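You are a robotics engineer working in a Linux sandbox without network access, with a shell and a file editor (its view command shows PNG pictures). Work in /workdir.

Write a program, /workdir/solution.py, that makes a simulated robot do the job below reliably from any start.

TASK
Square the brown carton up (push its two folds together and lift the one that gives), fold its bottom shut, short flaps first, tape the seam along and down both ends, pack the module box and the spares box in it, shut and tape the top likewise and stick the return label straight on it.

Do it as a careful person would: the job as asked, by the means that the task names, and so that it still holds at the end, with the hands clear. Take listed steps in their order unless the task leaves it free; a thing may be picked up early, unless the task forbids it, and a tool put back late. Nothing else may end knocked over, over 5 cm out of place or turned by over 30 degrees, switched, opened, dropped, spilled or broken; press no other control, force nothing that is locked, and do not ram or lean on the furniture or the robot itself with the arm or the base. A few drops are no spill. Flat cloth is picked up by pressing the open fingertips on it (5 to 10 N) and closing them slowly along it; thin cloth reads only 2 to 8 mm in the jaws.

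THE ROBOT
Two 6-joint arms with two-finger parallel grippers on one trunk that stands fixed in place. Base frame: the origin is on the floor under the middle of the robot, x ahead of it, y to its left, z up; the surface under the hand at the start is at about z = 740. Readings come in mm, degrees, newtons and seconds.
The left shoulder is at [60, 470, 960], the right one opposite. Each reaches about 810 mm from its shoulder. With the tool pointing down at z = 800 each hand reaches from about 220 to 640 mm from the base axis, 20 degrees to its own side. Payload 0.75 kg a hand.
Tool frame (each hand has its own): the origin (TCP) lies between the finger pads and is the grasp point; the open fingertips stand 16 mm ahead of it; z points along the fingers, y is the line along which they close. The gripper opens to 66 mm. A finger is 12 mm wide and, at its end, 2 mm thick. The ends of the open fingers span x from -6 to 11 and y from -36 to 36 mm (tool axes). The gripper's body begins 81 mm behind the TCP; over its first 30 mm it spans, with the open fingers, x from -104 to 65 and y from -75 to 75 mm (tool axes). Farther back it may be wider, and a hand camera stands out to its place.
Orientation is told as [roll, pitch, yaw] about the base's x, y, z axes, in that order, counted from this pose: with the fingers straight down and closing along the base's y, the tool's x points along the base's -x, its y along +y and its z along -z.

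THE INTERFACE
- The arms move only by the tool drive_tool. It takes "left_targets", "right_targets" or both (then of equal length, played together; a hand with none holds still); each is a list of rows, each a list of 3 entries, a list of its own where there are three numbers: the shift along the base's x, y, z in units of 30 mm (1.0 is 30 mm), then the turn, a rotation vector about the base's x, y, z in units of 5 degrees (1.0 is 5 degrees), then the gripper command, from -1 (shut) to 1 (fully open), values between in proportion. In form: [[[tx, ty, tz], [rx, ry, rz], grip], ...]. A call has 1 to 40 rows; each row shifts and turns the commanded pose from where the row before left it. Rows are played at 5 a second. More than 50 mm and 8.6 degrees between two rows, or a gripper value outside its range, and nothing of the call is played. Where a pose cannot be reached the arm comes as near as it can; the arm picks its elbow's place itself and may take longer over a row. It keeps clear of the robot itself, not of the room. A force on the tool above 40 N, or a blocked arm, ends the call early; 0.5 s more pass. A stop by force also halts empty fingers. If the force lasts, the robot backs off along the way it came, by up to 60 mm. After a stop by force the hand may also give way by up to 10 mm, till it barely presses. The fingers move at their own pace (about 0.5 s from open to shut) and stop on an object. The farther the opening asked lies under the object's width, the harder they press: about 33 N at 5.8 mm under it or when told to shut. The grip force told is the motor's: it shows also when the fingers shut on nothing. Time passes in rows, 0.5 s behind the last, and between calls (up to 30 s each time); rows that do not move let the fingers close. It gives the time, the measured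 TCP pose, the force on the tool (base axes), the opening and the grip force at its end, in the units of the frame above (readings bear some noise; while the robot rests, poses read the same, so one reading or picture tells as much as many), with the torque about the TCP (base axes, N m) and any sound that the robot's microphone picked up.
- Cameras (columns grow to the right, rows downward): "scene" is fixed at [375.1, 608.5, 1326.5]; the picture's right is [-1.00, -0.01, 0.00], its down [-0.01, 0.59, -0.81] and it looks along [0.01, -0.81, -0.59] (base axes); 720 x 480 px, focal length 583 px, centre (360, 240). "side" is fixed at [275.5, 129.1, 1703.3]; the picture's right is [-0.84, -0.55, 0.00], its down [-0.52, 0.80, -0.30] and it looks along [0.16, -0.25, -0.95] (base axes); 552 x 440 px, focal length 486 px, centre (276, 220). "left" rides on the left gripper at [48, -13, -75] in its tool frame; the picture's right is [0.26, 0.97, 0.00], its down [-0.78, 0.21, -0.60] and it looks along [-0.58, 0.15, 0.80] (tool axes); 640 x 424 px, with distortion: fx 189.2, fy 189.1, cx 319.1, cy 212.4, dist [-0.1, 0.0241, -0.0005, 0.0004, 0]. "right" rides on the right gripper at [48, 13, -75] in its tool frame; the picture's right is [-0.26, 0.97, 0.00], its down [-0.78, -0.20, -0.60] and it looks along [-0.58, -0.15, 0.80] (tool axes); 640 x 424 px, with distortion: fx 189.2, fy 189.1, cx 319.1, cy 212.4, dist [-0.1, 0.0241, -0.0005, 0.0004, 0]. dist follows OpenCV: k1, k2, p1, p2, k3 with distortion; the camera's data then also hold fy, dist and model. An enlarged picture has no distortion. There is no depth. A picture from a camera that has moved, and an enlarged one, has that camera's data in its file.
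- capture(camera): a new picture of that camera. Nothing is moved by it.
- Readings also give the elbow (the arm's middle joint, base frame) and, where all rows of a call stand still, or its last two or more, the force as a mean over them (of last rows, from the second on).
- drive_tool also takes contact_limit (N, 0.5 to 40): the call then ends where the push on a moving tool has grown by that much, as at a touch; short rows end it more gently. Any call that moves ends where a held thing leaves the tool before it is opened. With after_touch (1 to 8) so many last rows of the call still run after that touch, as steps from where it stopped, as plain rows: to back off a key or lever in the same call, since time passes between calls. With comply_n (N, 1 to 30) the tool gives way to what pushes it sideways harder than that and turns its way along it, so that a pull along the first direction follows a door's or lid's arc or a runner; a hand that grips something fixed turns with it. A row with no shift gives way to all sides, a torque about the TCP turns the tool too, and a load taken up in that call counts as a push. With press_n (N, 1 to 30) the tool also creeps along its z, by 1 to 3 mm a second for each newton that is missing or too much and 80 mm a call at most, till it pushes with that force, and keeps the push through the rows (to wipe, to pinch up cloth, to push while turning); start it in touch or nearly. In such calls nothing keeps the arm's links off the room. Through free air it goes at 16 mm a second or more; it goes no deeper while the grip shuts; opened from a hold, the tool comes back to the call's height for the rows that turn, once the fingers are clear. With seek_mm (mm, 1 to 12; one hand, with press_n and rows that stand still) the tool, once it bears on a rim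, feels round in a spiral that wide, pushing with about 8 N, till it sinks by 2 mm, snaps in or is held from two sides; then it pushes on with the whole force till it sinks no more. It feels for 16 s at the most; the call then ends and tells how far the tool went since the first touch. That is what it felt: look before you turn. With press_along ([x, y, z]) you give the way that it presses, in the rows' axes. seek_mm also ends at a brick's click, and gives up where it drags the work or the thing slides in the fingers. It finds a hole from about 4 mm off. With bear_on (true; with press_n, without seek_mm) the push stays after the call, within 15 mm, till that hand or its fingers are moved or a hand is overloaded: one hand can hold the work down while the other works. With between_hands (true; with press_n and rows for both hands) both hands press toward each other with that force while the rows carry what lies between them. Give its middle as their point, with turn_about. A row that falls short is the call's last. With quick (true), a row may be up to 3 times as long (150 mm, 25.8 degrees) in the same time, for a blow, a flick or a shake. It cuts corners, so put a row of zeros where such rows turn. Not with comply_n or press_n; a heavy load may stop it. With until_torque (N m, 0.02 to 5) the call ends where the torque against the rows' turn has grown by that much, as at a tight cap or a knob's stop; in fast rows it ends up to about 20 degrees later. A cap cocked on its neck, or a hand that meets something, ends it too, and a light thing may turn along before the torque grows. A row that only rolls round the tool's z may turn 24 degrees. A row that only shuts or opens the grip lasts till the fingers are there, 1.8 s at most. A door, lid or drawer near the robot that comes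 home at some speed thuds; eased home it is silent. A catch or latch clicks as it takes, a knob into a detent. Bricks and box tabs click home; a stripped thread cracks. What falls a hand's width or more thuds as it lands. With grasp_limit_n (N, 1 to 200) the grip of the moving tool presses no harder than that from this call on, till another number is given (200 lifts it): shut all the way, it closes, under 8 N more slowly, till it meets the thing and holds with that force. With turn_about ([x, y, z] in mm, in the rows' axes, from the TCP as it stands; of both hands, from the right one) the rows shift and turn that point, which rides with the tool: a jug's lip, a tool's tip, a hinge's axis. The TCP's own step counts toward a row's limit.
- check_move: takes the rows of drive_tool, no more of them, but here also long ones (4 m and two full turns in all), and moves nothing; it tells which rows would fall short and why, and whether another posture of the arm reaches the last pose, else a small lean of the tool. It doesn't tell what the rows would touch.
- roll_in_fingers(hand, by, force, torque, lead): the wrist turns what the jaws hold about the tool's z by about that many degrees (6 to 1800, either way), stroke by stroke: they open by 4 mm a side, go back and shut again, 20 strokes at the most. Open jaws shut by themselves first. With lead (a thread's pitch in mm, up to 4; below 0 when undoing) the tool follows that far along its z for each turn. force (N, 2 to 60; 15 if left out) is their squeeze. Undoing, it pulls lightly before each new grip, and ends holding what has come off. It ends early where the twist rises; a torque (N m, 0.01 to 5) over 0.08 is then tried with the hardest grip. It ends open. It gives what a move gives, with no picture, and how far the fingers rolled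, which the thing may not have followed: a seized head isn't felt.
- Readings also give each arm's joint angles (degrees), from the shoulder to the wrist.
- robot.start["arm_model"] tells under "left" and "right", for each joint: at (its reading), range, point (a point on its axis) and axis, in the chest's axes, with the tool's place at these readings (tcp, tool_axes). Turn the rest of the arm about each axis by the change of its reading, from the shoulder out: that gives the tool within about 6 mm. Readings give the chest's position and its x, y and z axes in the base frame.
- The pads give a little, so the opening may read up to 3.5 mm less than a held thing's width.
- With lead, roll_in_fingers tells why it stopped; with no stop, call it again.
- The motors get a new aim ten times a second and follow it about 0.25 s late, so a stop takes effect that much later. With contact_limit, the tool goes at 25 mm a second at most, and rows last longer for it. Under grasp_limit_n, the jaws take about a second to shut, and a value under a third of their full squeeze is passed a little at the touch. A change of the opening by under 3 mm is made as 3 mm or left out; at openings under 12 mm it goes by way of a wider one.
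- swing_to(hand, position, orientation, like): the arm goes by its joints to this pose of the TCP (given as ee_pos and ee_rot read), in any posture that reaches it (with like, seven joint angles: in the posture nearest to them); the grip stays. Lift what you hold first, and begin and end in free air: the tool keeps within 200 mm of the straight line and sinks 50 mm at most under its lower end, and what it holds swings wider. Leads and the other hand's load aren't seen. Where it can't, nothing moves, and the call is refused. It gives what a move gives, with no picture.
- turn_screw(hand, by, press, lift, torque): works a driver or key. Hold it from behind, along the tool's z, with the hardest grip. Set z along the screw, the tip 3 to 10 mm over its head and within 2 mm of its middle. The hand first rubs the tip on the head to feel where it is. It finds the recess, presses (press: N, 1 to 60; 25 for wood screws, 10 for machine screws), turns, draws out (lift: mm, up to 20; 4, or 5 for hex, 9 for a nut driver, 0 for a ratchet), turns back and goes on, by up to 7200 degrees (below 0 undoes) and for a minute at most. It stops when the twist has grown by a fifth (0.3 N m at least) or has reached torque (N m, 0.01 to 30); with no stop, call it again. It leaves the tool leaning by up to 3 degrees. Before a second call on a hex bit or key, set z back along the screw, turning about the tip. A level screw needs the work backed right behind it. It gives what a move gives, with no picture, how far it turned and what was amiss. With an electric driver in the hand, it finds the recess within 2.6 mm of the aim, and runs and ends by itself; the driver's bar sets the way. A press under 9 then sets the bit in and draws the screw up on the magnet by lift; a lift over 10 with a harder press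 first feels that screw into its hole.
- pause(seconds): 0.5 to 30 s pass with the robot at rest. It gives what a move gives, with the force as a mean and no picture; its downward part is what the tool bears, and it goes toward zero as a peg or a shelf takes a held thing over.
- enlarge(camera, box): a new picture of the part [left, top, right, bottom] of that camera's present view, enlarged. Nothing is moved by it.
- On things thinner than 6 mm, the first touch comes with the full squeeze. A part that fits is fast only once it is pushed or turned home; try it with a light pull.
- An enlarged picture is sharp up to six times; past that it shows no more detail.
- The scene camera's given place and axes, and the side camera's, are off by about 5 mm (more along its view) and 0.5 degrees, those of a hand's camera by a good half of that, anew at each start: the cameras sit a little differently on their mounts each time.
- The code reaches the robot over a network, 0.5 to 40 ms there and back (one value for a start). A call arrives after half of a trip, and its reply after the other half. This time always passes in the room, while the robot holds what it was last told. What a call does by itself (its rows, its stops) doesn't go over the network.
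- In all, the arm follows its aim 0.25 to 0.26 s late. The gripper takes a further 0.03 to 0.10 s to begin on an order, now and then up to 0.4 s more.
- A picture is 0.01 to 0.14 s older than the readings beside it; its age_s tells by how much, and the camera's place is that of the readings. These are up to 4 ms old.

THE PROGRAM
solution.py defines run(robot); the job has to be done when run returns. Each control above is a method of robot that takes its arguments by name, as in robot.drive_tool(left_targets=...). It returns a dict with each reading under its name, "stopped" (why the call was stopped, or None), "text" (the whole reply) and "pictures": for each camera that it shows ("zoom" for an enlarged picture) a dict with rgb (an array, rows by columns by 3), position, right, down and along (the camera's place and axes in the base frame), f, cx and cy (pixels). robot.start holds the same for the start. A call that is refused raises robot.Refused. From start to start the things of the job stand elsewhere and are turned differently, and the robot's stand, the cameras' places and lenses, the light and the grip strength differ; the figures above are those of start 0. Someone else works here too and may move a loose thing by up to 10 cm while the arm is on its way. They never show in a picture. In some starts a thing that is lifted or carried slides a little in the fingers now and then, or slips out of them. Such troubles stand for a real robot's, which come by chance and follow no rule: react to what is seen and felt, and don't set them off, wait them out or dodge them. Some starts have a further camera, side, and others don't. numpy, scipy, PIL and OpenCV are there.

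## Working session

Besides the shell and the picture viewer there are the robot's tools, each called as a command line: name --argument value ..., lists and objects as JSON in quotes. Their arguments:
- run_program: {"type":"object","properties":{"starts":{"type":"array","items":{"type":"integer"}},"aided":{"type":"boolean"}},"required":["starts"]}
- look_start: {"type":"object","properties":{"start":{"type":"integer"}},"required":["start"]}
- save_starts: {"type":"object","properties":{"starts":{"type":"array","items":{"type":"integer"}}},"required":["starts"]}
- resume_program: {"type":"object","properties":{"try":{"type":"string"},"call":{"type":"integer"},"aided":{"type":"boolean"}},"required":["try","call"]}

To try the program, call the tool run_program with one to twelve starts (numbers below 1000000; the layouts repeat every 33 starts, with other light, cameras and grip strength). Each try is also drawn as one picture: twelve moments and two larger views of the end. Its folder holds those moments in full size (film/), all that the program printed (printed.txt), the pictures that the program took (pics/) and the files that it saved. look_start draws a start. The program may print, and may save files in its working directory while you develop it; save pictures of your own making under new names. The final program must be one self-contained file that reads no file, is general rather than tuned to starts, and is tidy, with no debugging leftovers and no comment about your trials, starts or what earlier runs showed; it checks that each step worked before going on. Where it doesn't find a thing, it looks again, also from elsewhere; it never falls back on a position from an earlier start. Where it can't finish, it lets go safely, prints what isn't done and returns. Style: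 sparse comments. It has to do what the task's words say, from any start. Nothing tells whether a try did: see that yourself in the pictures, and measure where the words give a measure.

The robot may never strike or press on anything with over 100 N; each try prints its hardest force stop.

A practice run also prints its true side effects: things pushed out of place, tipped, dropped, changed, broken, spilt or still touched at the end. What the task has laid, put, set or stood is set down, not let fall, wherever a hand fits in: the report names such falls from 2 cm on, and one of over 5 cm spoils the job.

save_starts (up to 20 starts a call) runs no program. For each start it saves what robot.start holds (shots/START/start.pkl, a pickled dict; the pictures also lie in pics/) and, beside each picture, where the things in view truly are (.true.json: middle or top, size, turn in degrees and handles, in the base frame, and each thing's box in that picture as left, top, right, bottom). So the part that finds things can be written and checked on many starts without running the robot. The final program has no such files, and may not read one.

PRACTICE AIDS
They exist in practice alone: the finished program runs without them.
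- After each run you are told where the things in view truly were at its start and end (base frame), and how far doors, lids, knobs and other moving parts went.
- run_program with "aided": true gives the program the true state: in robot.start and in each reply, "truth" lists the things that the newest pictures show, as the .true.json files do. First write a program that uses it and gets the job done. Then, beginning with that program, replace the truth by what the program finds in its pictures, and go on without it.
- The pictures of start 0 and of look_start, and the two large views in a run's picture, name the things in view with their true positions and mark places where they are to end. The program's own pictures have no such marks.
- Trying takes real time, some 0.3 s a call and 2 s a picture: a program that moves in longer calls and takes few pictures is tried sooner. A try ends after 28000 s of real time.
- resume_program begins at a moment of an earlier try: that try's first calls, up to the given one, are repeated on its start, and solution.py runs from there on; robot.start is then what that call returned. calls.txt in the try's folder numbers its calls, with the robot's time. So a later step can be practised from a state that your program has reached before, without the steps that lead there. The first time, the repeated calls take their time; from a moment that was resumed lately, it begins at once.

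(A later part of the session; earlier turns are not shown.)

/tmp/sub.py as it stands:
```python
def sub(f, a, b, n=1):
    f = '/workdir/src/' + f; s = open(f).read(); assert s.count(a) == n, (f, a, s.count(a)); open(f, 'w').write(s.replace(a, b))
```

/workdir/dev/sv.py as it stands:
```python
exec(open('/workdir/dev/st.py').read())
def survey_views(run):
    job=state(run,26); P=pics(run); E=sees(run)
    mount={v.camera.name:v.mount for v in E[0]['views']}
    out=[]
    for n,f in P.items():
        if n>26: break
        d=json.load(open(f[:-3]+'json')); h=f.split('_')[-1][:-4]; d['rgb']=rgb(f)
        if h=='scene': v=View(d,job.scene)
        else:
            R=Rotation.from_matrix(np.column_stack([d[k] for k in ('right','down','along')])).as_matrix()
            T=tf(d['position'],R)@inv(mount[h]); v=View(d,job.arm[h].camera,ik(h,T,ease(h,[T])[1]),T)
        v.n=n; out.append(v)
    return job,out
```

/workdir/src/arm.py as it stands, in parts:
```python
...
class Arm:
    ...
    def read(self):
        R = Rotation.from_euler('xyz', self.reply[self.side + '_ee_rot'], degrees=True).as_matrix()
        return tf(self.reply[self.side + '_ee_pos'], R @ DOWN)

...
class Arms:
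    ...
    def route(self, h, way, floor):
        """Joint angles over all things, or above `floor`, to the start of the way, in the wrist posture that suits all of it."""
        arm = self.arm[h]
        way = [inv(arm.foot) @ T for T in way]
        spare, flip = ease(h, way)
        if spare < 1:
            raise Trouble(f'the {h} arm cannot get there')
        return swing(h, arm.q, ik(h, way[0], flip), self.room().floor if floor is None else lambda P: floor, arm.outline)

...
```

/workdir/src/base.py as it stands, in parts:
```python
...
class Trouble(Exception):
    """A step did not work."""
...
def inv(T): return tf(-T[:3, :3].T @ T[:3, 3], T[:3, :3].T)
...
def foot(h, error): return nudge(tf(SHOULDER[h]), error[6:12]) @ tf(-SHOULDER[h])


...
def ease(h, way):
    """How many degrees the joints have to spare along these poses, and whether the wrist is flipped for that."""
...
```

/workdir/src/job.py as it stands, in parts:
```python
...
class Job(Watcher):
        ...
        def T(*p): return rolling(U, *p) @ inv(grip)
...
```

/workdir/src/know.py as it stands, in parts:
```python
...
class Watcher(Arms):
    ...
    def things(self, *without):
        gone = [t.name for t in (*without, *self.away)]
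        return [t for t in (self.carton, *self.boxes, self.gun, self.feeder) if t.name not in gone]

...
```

```bash
cd /workdir; cat src/know.py; cat src/plan.py
```

```text
# ---------------------------------------------------------------- keeping track of things

SURVEY = [(((400, 220), 400, -10, 10, 0), ((380, -200), 400, 20, 10, 0)),
          (((400, 120), 400, -40, 25, 80), ((400, -170), 400, 80, 30, 50)),
          (((420, 100), 400, -10, 30, -70), ((400, -170), 380, 100, 35, -70)),
          (((400, -80), 400, -90, 30, -90), ((460, -480), 360, 0, 8, 0)),
          (((400, -120), 400, -80, 35, 0), ((450, -450), 380, -10, 25, 90)),
          (((400, -80), 380, -100, 40, 110), ((400, -300), 400, 100, 30, 150)),
          (((350, 20), 330, -50, 5, 90), ((400, -350), 380, 60, 35, 0))]


class Watcher(Arms):
    def __init__(self, robot):
        super().__init__(robot)
        self.carton, self.gun, self.feeder = flat_carton(), tape_gun(), label_feeder()
        self.boxes = [box('module box', 'pink', (160, 52, 30)), box('spares box', 'green', (95, 50, 32))]
        self.away, self.attempt = [], 0

    def things(self, *without):
        gone = [t.name for t in (*without, *self.away)]
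        return [t for t in (self.carton, *self.boxes, self.gun, self.feeder) if t.name not in gone]

    def room(self, *without): return Room(self.unknown, self.things(*without))
    def looks(self): return [self.look(camera) for camera in (*HANDS, 'scene')]

    def tour(self, floor=None, higher=0):
        views = []
        for i, pair in enumerate(SURVEY):
            self.enter(floor, **{h: [eye([*p, BENCH + higher], *r)] for h, (p, *r) in zip(HANDS, pair)})
            views += self.looks() if i in (1, 3) else [self.look(h) for h in HANDS]
        return views

    def survey(self):
        """Find all things, and from them what is amiss in the arms and cameras."""
        cameras, things = [self.left.camera, self.right.camera, self.scene], self.things()
        for higher in (0, 50):
            views = self.tour(920, higher)
            for camera in cameras:
                camera.balance([v.rgb for v in views if v.camera is camera])
            align(views, things[:4])
            for thing in things:
                thing.x, thing.match = spot(views, thing)
            if min(t.match for t in things) > 0.35:
                fit(views, things, cameras)
                if min(t.match for t in things) > 0.5:
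                    break
        else:
            raise Trouble(f'the {min(things, key=lambda t: t.match).name} is not to be seen')
        for arm in self.arm.values():
            arm.calibrate()
        self.front, self.unknown = heights(views, things)
        self.station = plan_station(self.room(self.carton, *self.boxes), self.front)

    def locate(self, thing, views, within=130):
        """Fit the thing to these views, from its last place and else from where it is spotted; tells if it was seen."""
        old, results = thing.x, []
        for afresh in (False, True):
            if afresh:
                x, share = spot(views, thing, old, within)
                if share < 0.35:
                    break
                thing.x = np.r_[x[:2], old[2] + wrap(x[2] - old[2], thing.period), old[3:]]
            fit(views, [thing], others=self.things(thing))
            results.append((thing.support * thing.match, thing.match, thing.x))
            if thing.match > 0.8:
                break
        thing.score, thing.match, x = max(results, key=lambda r: r[0])
        thing.x = x if thing.match > 0.5 else old
        return thing.match > 0.5

    def likeliest(self, views, variants, within=130):
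        """The variant of a thing that fits best, if any does; the first is the one expected."""
        found = [t for t in variants if self.locate(t, views, within)]
        return max(found, key=lambda t: t.score * (1.1 if t is variants[0] else 1), default=None)

    def lookout(self, h, thing, avoid=None):
        return easiest(h, lookouts(h, thing.faces(thing.x).mean((0, 1))), 12 + 3 * self.attempt, self.room(), avoid)

    def stand_by(self, h, thing, way=()):
        """Bring that hand where it sees the thing and leaves the other one free to go its way."""
        busy = self.arm[other(h)]
        self.enter(**{h: self.lookout(h, thing, swept(busy.side, way or [busy.goal], busy.outline))})

    def find(self, thing, *variants):
        """Look for a thing from both sides, and else everywhere; returns the variant of it that fits best."""
        h = HANDS[int(thing.x[1] > 0)]
        first = self.lookout(h, thing)
        self.enter(**{h: first, other(h): self.lookout(other(h), thing, swept(h, first))})
        for within in (250, 999):
            found = self.likeliest(self.looks() if within < 999 else self.tour(higher=70), [thing, *variants], within)
            if found:
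                return found
        raise Trouble(f'the {thing.name} is not to be seen')

    def review(self):
        """See which state the carton is in."""
        seen = self.find(self.carton, *variants(self.carton))
        self.carton = flat_carton(seen.x[:3]) if seen.state == 'lying' and seen.x[3] < 7 else seen

    def confirm(self, thing):
        """A last look before the hand touches the thing."""
        old = thing.x
        if self.locate(thing, self.looks()) and norm(thing.x[:3] - old[:3]) > 10:
            raise Trouble(f'the {thing.name} has moved')
        thing.x = old

    def approach(self, thing, plan, idle=None):
        """Go to the start of the ways that plan() gives, and from there plan again with a new look at the thing."""
        ways = plan()
        for i in range(4):
            x, taken = thing.x, dict(ways)
            if idle:
                busy = self.arm[other(idle)]
                taken[idle] = self.lookout(idle, thing, swept(busy.side, ways[busy.side], busy.outline))
            self.enter(**taken)
            if not self.locate(thing, self.looks()):
                self.find(thing)
            elif norm(thing.x[:3] - x[:3]) < 2 * i:
                thing.x = x
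                return ways
            ways = plan()
            if all(norm(way[0][:3, 3] - self.arm[h].goal[:3, 3]) < 25 and norm(turn_between(way[0], self.arm[h].goal)) < 14
                   for h, way in ways.items()):
                self.enter(0, **ways)
                return ways
        raise Trouble(f'the {thing.name} does not stay in one place')

    def in_hand(self, h, thing, grip, *cameras):
        """The thing's pose in the tool's frame as these cameras see it, from the expected one."""
        views = [self.look(camera) for camera in cameras]
        guesses = [Held(thing, self.arm[h].pose(), grip, pitch) for pitch in (0, -9, 9)]
        for held in guesses:
            fit(views, [held], others=self.things())
        held = max(guesses, key=lambda t: t.support * t.match * (1.1 if t is guesses[0] else 1))
        thing.match = held.match
        return inv(held.hand) @ held.pose() if held.match > 0.5 else grip

# ---------------------------------------------------------------- planning

def footprint(*clouds, below=55):
    """A map of what these clouds of points sweep, low over the bench."""
    out = np.zeros(GRID.shape[:2], np.float32)
    for P in clouds:
        P = P[P[:, 2] < BENCH + below, :2]
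        if len(P):
            cv2.fillConvexPoly(out, cv2.convexHull(np.rint((P - GRID[0, 0]) / CELL).astype(np.int32)[:, ::-1].copy()), below)
    return out


def places(xs, ys, yaws): return np.stack(np.meshgrid(xs, ys, yaws), -1).reshape(-1, 3).astype(float)


def spread_out(X, P):
    """The points P of a thing's own frame, at each of the places X."""
    c, s = cd(X[:, 2:]), sd(X[:, 2:])
    return np.dstack([X[:, :1] + c * P[:, 0] - s * P[:, 1], X[:, 1:2] + s * P[:, 0] + c * P[:, 1], 0 * c + P[:, 2] + BENCH])


def low(P, below):
    """The lowest of these points in each square centimetre."""
    P = P[np.argsort(P[:, 2])]
    P = P[P[:, 2] < below]
    return P[np.unique((P[:, :2] / 10).round(), axis=0, return_index=True)[1]]


def tube_cloud(tube, path):
    P = at(inv(tube.middle()), cloud(tube.faces(tube.x), 30))
    return np.vstack([at(M, P) for M in path])


def plan_station(room, front):
    """Where the carton is to stand while it is shut and packed."""
    X = places([np.clip(front + 170, 380, 430)], np.arange(-170, -85, 8), [-46])
    clear = room(spread_out(X, cloud(block([0, 0, 10], [207, 147, 1]), 10))).min(1)
    x, y, yaw = X[clear.clip(0, 25).argmax()]
    return A([x, y, yaw + np.interp(y, [-140, -90], [0, 3])])


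def plan_squaring(flat, boxes, room, front, station, slack=0):
    """Where to square the carton up, and the clouds of points that this sweeps."""
    C0, slab, core = flat.pose(), cloud(flat.local, 15), cloud(block([69.5, 0, 6], [315, 218, 1]), 15)
    tubes = [Tube('lying', [0, 0, 0], a) for a in (22, 45, 90, 115, OVERBEND)]
    walls = np.vstack([cloud(t.faces(t.x), 20) - BENCH * EZ for t in tubes])
    parts = [low(hand_cloud(way), 130) for way in squaring(np.eye(4)).values()] + [low(np.vstack([slab, walls]), 130)]
    X = np.vstack([flat.x, places(np.arange(300, 481, 10), np.arange(-220, 161, 10), np.arange(-110, -49, 5))])
    edge = np.minimum(spread_out(X, A([[-110, 0, 0], [255, 0, 0]]))[..., 0].min(1) - 30, X[:, 0] + 70 * cd(X[:, 2]) - 95)
    X = X[(edge > front - slack) & (spread_out(X, low(walls[walls[:, 2] > 25], 95))[..., 0].min(1) > TRUNK[0] + 17 - slack / 2)]
    clear = A([room(P).min() for x in np.array_split(X, 40) for P in spread_out(x, np.vstack(parts))])
    X, clear = X[clear >= 10 - slack], clear[clear >= 10 - slack]
    cost = norm(X[:, :2] - flat.x[:2]) + 2 * np.abs(X[:, 2] - flat.x[2])
    cost += (80 + 30 * slack) * (cost > 0) - 14 * clear.clip(0, 25)
    for thing in boxes:
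        P = np.vstack(parts)
        cost += 150 * (Room(0 * GRID[..., 0], [thing])(spread_out(X, P[P[:, 2] < 55])).min(1) < 15)
    touching = room(at(C0, core)) == 0
    for x in X[np.argsort(cost)]:
        C, tube = place(x), Tube('lying', x, 80)
        stages = [blend(C0, C, s) for s in np.linspace(0, 1, 9)]
        if (room(A([at(T, core) for T in stages])) == 0)[:, ~touching].any() or spare(squaring(C)) < 8 - slack:
            continue
        way, path = standing(tube, station)
        carried = tube_cloud(tube, path)
        if min(ease('right', way)[0] - 8, room(carried).min() - 10, room(hand_cloud(way, 66)).min() - 10) < -slack:
            continue
        ways = {} if (x == flat.x).all() else dragging(C0, C, room)
        if all(ease(h, way)[0] > 10 - slack and room(hand_cloud(way)).min() >= 5 for h, way in ways.items()):
            return x, [*map(hand_cloud, ways.values()), np.vstack([at(T, slab) for T in stages]), carried] + [at(C, P) for P in parts]


def plan_flip(tube, room, front):
    """Where to land the carton when it is turned over, and which way round to turn it."""
    best = -999, None
    shape = at(inv(up(tube.pose(), 97)), cloud(tube.faces(tube.x), 30))
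    X = places(np.arange(np.clip(front + 120, 340, 460), 461, 20), tube.x[1] + np.arange(10, 111, 20), tube.x[2] - 67 + A([-24, -12, 0, 12, 24]))
    for x in X[np.argsort(norm(X - tube.x[:3] - [-10, 40, -67]))]:
        for sense in (1, -1):
            ways, path = flipping(tube.x, x, sense)
            clear = min(room(np.vstack([at(M, shape) for M in path[-8:]])).min(),
                        *(room(hand_cloud(way[-5:], 66)).min() for way in ways.values()))
            if clear - 10 > best[0]:
                best = max(best, (min(spare(ways), clear - 10), (x, sense)), key=lambda pair: pair[0])
        if best[0] > 7:
            break
    if best[0] < 1:
        raise Trouble('there is no room to turn the carton over')
    return best[1]


def flip_clouds(tube, x, sense):
    ways, path = flipping(tube.x, x, sense)
    shape = at(inv(up(tube.pose(), 97)), cloud(tube.faces(tube.x), 30))
    landed = Tube('upright', x)
    return [np.vstack([at(M, shape) for M in path] + [cloud(landed.faces(landed.x), 30)])] + [hand_cloud(way, 66) for way in ways.values()]


def plan_carry(h, thing, Q, room, P=None, margin=0):
    """A way on which that hand brings the box from P to Q, or None."""
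    P, shape = thing.pose() if P is None else P, cloud(thing.local, 20)
    for high in (75, 115, 205, 290):
        if room(A([at(tf([*T[:2, 3], BENCH + high], T[:3, :3]), shape) for T in dense([P, Q], 20)])).min() > 15:
            break
    ends = sorted((Q @ tf(R=rz(about)) for about in (0, 180)), key=lambda T: norm(turn_between(P, T)))
    best = 3 + margin, None
    for way in (carrying(thing, P, end, high, turn, tilt) for tilt in (0, 10, 20, 30) for end in ends for turn in (0, 180)):
        score = ease(h, way)[0]
        if score > best[0]:
            best = max(best, (min(score, room(hand_cloud(way[:3], 66)).min() - 1), way), key=lambda pair: pair[0])
        if best[0] > 8 + margin:
            break
    return best[1]


def graspable(thing, P, room, margin): return any(plan_carry(h, thing, P, room, P, margin) for h in HANDS)


def plan_drawing(thing, room, front):
    """A hand, and a place to which it can draw a hemmed-in box so that the box can be taken up."""
    P, shape, steps = thing.pose(), cloud(thing.local, 15), np.arange(-125, 126, 25)
    X = thing.x + places(steps, steps, [0])
    for Q in map(place, X[np.argsort(norm(X - thing.x))]):
        clear = room(A([at(blend(P, Q, s), shape) for s in np.linspace(0, 1, 6)]))
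        if (clear < 5).sum(1).argmax() or clear[-1].min() < 20 or at(Q, shape)[:, 0].min() < front or not graspable(thing, Q, room, 12):
            continue
        for h in HANDS:
            way = drawing(h, thing, Q, room)
            if ease(h, way)[0] > 5 and room(hand_cloud(way)).min() >= 10:
                return h, Q
    raise Trouble(f'the {thing.name} is hemmed in')


def plan_parking(thing, room, keep_out, front, goal=None):
    """A hand and a free place for the box, or None; given a goal, a place from which the right hand takes it on to there."""
    shape = np.vstack([cloud(thing.local, 15), cloud(block([0, 0, 20], [30, 90, 10]), 15)])
    X = places(np.arange(front + 30, 600, 15), np.arange(-120, 451, 15), np.arange(0, 180, 22.5))
    P = spread_out(X, low(shape, 50))
    clear = np.minimum(room(P).min(1), Room(keep_out, [])(P).min(1))
    on_bench = spread_out(X, thing.local.reshape(-1, 3))[..., 0].min(1) > front - 10
    far = norm(X[:, :2] - SHOULDER['right'][:2])
    cost = (far.clip(540) if goal is not None else 0.3 * norm(X[:, :2] - thing.x[:2]) + 100 * (far > 575)) - 4 * clear + 2 * (280 - X[:, 0]).clip(0)
    order = np.argsort(cost)
    X = X[order[((clear >= 15) & on_bench & (norm(X[:, :2] - SHOULDER['left'][:2]) < 660))[order]]]
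    for margin in (8, 4, 0):
        for Q in map(place, X[:150]):
            for h in HANDS if goal is None or plan_carry('right', thing, goal, room, Q, margin) else ():
                found = plan_carry(h, thing, Q, room, margin=margin)
                if found and room(hand_cloud(found[4:], 66)).min() >= 10:
                    return h, Q


def gun_ease(x, carton):
    way = reaching_gun(place(x))
    return min(ease('right', way)[0], Room(0 * GRID[..., 0], [carton])(hand_cloud(way, 50)).min() - 5)


def plan_gun(gun, home, carton, room):
    """The nearest place to `home` from which the gun can be taken up."""
    X, shape = home + places(np.arange(-30, 121, 10), np.arange(-120, 21, 20), [0, 12, 24, -12]), cloud(gun.local, 20)
    X = X[room(spread_out(X, shape)).min(1) >= 10]
    for x in X[np.argsort(norm((X - home) * [1, 1, 3]))]:
        if min(gun_ease(x + off, carton) for off in ([0, 0, 0], [-8, 6, -2])) > 4:
            return x
    raise Trouble('the tape gun is out of reach')
```

```bash
cd /workdir; cat dev/dry2.py; cat /tmp/e1.txt; grep -n "def ease" -A28 src/base.py src/ways.py | head -60; grep -n "def lookouts" -A14 src/*.py; grep -n "def easiest" -A18 src/*.py
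```

```text
# dry run of the steps from a saved state: reach, limits and plain errors only
exec(open('/workdir/dev/sv.py').read())
tape_shows = lambda *a: True
Arms.listen = lambda self: 'rip' * 7
Arms.call = lambda self, name, **k: (setattr(Dev, 'n', Dev.n + 1), name == 'swing_to' and print('  hop', k['hand'], A(k['position']).round()), dict(stopped=None, text='', heard='rip, rip'))[2]
Arms.look = lambda self, h: type("V", (), dict(shows=lambda s, P: np.zeros((1, 1, 10))))()
Arm.joints = lambda self: self.q - self.offset
Arm.force = lambda self: [0, 0, 0]
Arms.feel = lambda self, h: BENCH + 1.5
def width(self):
    names = [f.name for f in traceback.extract_stack()]
    if self.grip > -1: return 33 * (1 + self.grip)
    return 49 if 'carry' in names else 21 if 'grasp' in names or 'put_back' in names else 2.5
Arm.width = width
def loc(self, t, views, within=0): t.match, t.score = 1, 100; return True
Watcher.locate = loc; Watcher.likeliest = _likeliest
Watcher.in_hand = lambda self, h, t, g, *c: (setattr(t, "match", 1), g)[1]
_drag = Job.drag
def drag(self, x): print('  drag', x); _drag(self, x)
Job.drag = drag
_carry = Job.carry
def carry(self, h, thing, Q, target=None): print('  carry', h, thing.name, Q[:2, 3].round()); _carry(self, h, thing, Q, target)
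Job.carry = carry
_travel = Arms.travel
def travel(self, paths):
    g = self.apart(**paths)
    if g < 0: print('  gap', int(g), list(paths), 'now', int(self.apart()), [f.name for f in traceback.extract_stack()][-5:-2])
    _travel(self, paths)
Arms.travel = travel
say = lambda *a: None; keep = lambda j: None
def dry(j, first=1, last=99):
    j.label, j.held, j.hold, j.attempt, j.heard, j.fold_height, j.homes, j.rolled = held_label(), None, None, 0, "", 0, {}, False
    if not isinstance(j.carton, Tube): j.carton.state = 'flat'
    Dev.n = 0
    for i, (what, step) in list(enumerate(j.steps()))[first:last + 1]:
        try: step()
        except Trouble as why: print('  TROUBLE', i, why, ' '.join(f'{f.name}:{f.lineno}' for f in traceback.extract_tb(why.__traceback__)[1:])); return
    print('  ok', Dev.n)
if __name__ == '__main__':
    for r in sys.argv[1:]:
        print(r); t0 = time.time()
        if r.isdigit():
            j = state('096_start0', 26); X, _, j.front, j.unknown = pickle.load(open(f'/tmp/cal{r}.pkl', 'rb')); j.unknown[:, GRID[0, :, 1] < -500] = 0
            for th, x in zip(j.things(), X): th.x = x
        else: j = state(r, sorted(pickle.loads(s)[0] for s in pickle.load(open(rundir(r) + '/log.pkl', 'rb'))[1].values())[1])
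        try: j2, V = survey_views(r); j.front, j.unknown = heights(V, j2.things())
        except Exception as e: print('  old map')
        j.away = []; j.attempt = 0; j.station = plan_station(j.room(j.carton, *j.boxes), j.front); print('  station', j.station); dry(j)
21 [ 5 -5] 5 [ 420. -170.  -46.] carries 5 drags 1 []   ok 394
src/base.py:138:def ease(h, way):
src/base.py-139-    """How many degrees the joints have to spare along these poses, and whether the wrist is flipped for that."""
src/base.py-140-    way, best = dense(way), (-99.0, False)
src/base.py-141-    P = A([at(T, HULL[:, :3]) for T in way])
src/base.py-142-    beyond = P[..., ::2] - TRUNK, np.dstack([norm((P - SHOULDER[h])[..., :2]), P[..., 2]]) - PILLAR
src/base.py-143-    off_body = (np.minimum(norm(A(beyond).clip(0)), norm(P - SHOULDER[h]) - 85) - HULL[:, 3]).min()
src/base.py-144-    for flip in (False, True):
src/base.py-145-        Q = [ik(h, way[0], flip)]
src/base.py-146-        for T in way:
src/base.py-147-            if Q[-1] is not None:
src/base.py-148-                Q.append(follow(h, T, Q[-1]))
src/base.py-149-        if Q[-1] is None:
src/base.py-150-            break
src/base.py-151-        Q = A(Q)
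src/base.py-152-        spare = min((Q - LIMITS[0]).min(), (LIMITS[1] - Q).min(), Q[:, 2].min() - BEND - 5,
src/base.py-153-                    45 - np.abs(np.diff(Q, axis=0)).max(), 2 * np.abs(Q[:, 4]).min() - 8, off_body)
src/base.py-154-        best = max(best, (float(spare), flip))
src/base.py-155-        if spare > 10:
src/base.py-156-            break
src/base.py-157-    return best
src/base.py-158-
src/base.py-159-
src/base.py-160-def swing(h, q0, q1, floor, outline):
src/base.py-161-    """Joint angles from q0 to q1: the wrist goes round the shoulder, with the hand's outline above floor(points)."""
src/base.py-162-    wrists = [at(fk(h, q), [0, 0, -HAND]) - SHOULDER[h] for q in (q0, q1)]
src/base.py-163-    w0, w1 = (A([norm(w[:2]), w[2]]) for w in wrists)
src/base.py-164-    n = int(max(np.abs(q1 - q0).max() / 4, norm(w1 - w0) / 25)) + 1
src/base.py-165-
src/base.py-166-    def angles(s, more):
src/ways.py:83:def lookouts(h, p):
src/ways.py-84-    """Poses from which that hand's camera sees p, from its own side."""
src/ways.py-85-    return ([eye(p, far, bearing(h, p) + SIGN[h] * aside, tilt)]
src/ways.py-86-            for far in (330, 400, 470) for tilt in (40, 50, 30, 60) for aside in (0, 15, -15, 30, -30))
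src/ways.py-87-
src/ways.py-88-
src/ways.py-89-DIAGONAL = unit([89.4, -59.4, 0])
src/ways.py-90-
src/ways.py-91-
src/ways.py-92-def fork(M, h, tilt, out=0.0):
src/ways.py-93-    """Open fingers astride one of the two upright edges on the carton's DIAGONAL."""
src/ways.py-94-    head = 45 + 90 * SIGN[h]
src/ways.py-95-    return M @ tool(SIGN[h] * A([103.5, -73.5, 0]) + (33 - out - 6 * abs(cd(tilt))) * rz(head)[:, 0], head, tilt, 180)
src/ways.py-96-
src/ways.py-97-
src/ways.py:8:def easiest(h, ways, enough=12, room=None, avoid=None):
src/ways.py-9-    """The first way with enough to spare in the joints, and to the room and the points to avoid; or else the best."""
src/ways.py-10-    best = -999, None
src/ways.py-11-    for way in ways:
src/ways.py-12-        score = ease(h, way)[0]
src/ways.py-13-        if room and score > best[0]:
src/ways.py-14-            score = min(score, room(hand_cloud(way)).min() - 5)
src/ways.py-15-        if avoid is not None and score > max(best[0], 0):
src/ways.py-16-            score = min(score, gap(avoid, swept(h, way)) / 4)
src/ways.py-17-        best = max(best, (score, way), key=lambda pair: pair[0])
src/ways.py-18-        if best[0] > enough:
src/ways.py-19-            break
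src/ways.py-20-    return best[1]
src/ways.py-21-
src/ways.py-22-
src/ways.py-23-def dragging(C0, C1, room, high=0):
src/ways.py-24-    """Two fingertips press the carton flat and slide it from C0 to C1. They turn with it, or swivel where room is short."""
src/ways.py-25-    shares, ways = np.linspace(0, 1, 7), {}
src/ways.py-26-    path = [blend(C0, C1, s) for s in shares]
```

```bash
cd /workdir; cat > /tmp/f4.py <<'E'
import sys
sys.argv = ['x', '1']
src = open('/workdir/dev/dry3.py').read()
head, loop = src.split("for k in (map")
exec(head)
_route = Arms.route
def route(self, h, way, floor):
    try: return _route(self, h, way, floor)
    except Trouble:
        print('ROUTE', h, len(way), ease(h, way), ease(h, [inv(self.arm[h].foot) @ T for T in way]), [T[:3, 3].round() for T in way], file=sys.stderr)
        print([ease(h, [T]) for T in way], file=sys.stderr); print(self.arm[h].foot.round(3), [(t.name, t.x.round()) for t in self.things()], file=sys.stderr)
        raise
Arms.route = route
args = ['1', '18']
exec("for k in (map" + loop)
E
python3 /tmp/f4.py; cat /tmp/e1.txt
```

```text
18 [5 5] 10 [ 380. -170.  -46.] carries 2 drags 0 []   TROUBLE 1 the left arm cannot get there square_up:147 make_room:135 clear_away:112 park:104 carry:22 carry:63 grasp:18 approach:116 enter:181 route:8 route:172
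21 [ 5 -5] 5 [ 420. -170.  -46.] carries 5 drags 1 []   ok 394
22 [5 5] 5 [ 380. -170.  -46.] carries 6 drags 1 []   ok 411
23 [ 5 -5] 5 [ 420. -170.  -46.] carries 5 drags 1 []   ok 390ROUTE left 6 (5.053221826972845, False) (0.958911964142489, False) [array([522.,  79., 845.]), array([522.,  79., 798.]), array([522.,  79., 770.]), array([522.,  79., 885.]), array([349., 407., 885.]), array([349., 407., 770.])]
[(9.757551036511643, False), (7.360910659112662, False), (5.053221826972845, False), (7.624696519154499, False), (23.326065504007005, False), (20.074015427027263, False)]
[[ 1.  -0.  -0.  -0.2]
 [-0.   1.  -0.   2.1]
 [ 0.   0.   1.  -0.8]
 [ 0.   0.   0.   1. ]] [('carton', array([290., -16., -75.])), ('module box', array([ 521.,   75., -103.])), ('spares box', array([288., 262., -45.])), ('tape gun', array([ 474., -343.,    2.])), ('label feeder', array([421., 288., -74.]))]
```

```bash
cd /workdir/src; PYTHONPATH=/tmp python3 - <<'E'
from sub import sub
sub('arm.py', "        if spare < 1:\n            raise Trouble(f'the {h} arm cannot get there')", "        if spare < -2:\n            raise Trouble(f'the {h} arm cannot get there')")
E
cd /workdir; python3 dev/dry3.py 1 18; src/build.sh base.py view.py shape.py see.py arm.py ways.py plan.py know.py job.py; cp solution.py keep/final_v3.py; wc -l solution.py; grep -c Dev solution.py; cat /tmp/e1.txt
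```

```text
18 [5 5] 10 [ 380. -170.  -46.] carries 5 drags 1 []   ok 411
2132 solution.py
0
21 [ 5 -5] 5 [ 420. -170.  -46.] carries 5 drags 1 []   ok 394
22 [5 5] 5 [ 380. -170.  -46.] carries 6 drags 1 []   ok 411
23 [ 5 -5] 5 [ 420. -170.  -46.] carries 5 drags 1 []   ok 390
24 [5 0] 5 [ 380. -170.  -46.] carries 6 drags 1 []   ok 408
25 [5 5] 10 [ 380.  -122.   -44.9] carries 5 drags 1 []   ok 406
26 [5 0] 5 [ 430. -170.  -46.] carries 6 drags 1 []   ok 412
27 [5 0] 5 [ 380. -170.  -46.] carries 5 drags 1 []   ok 393
28 [5 0] 10 [ 380. -170.  -46.] carries 5 drags 1 []   ok 395
```

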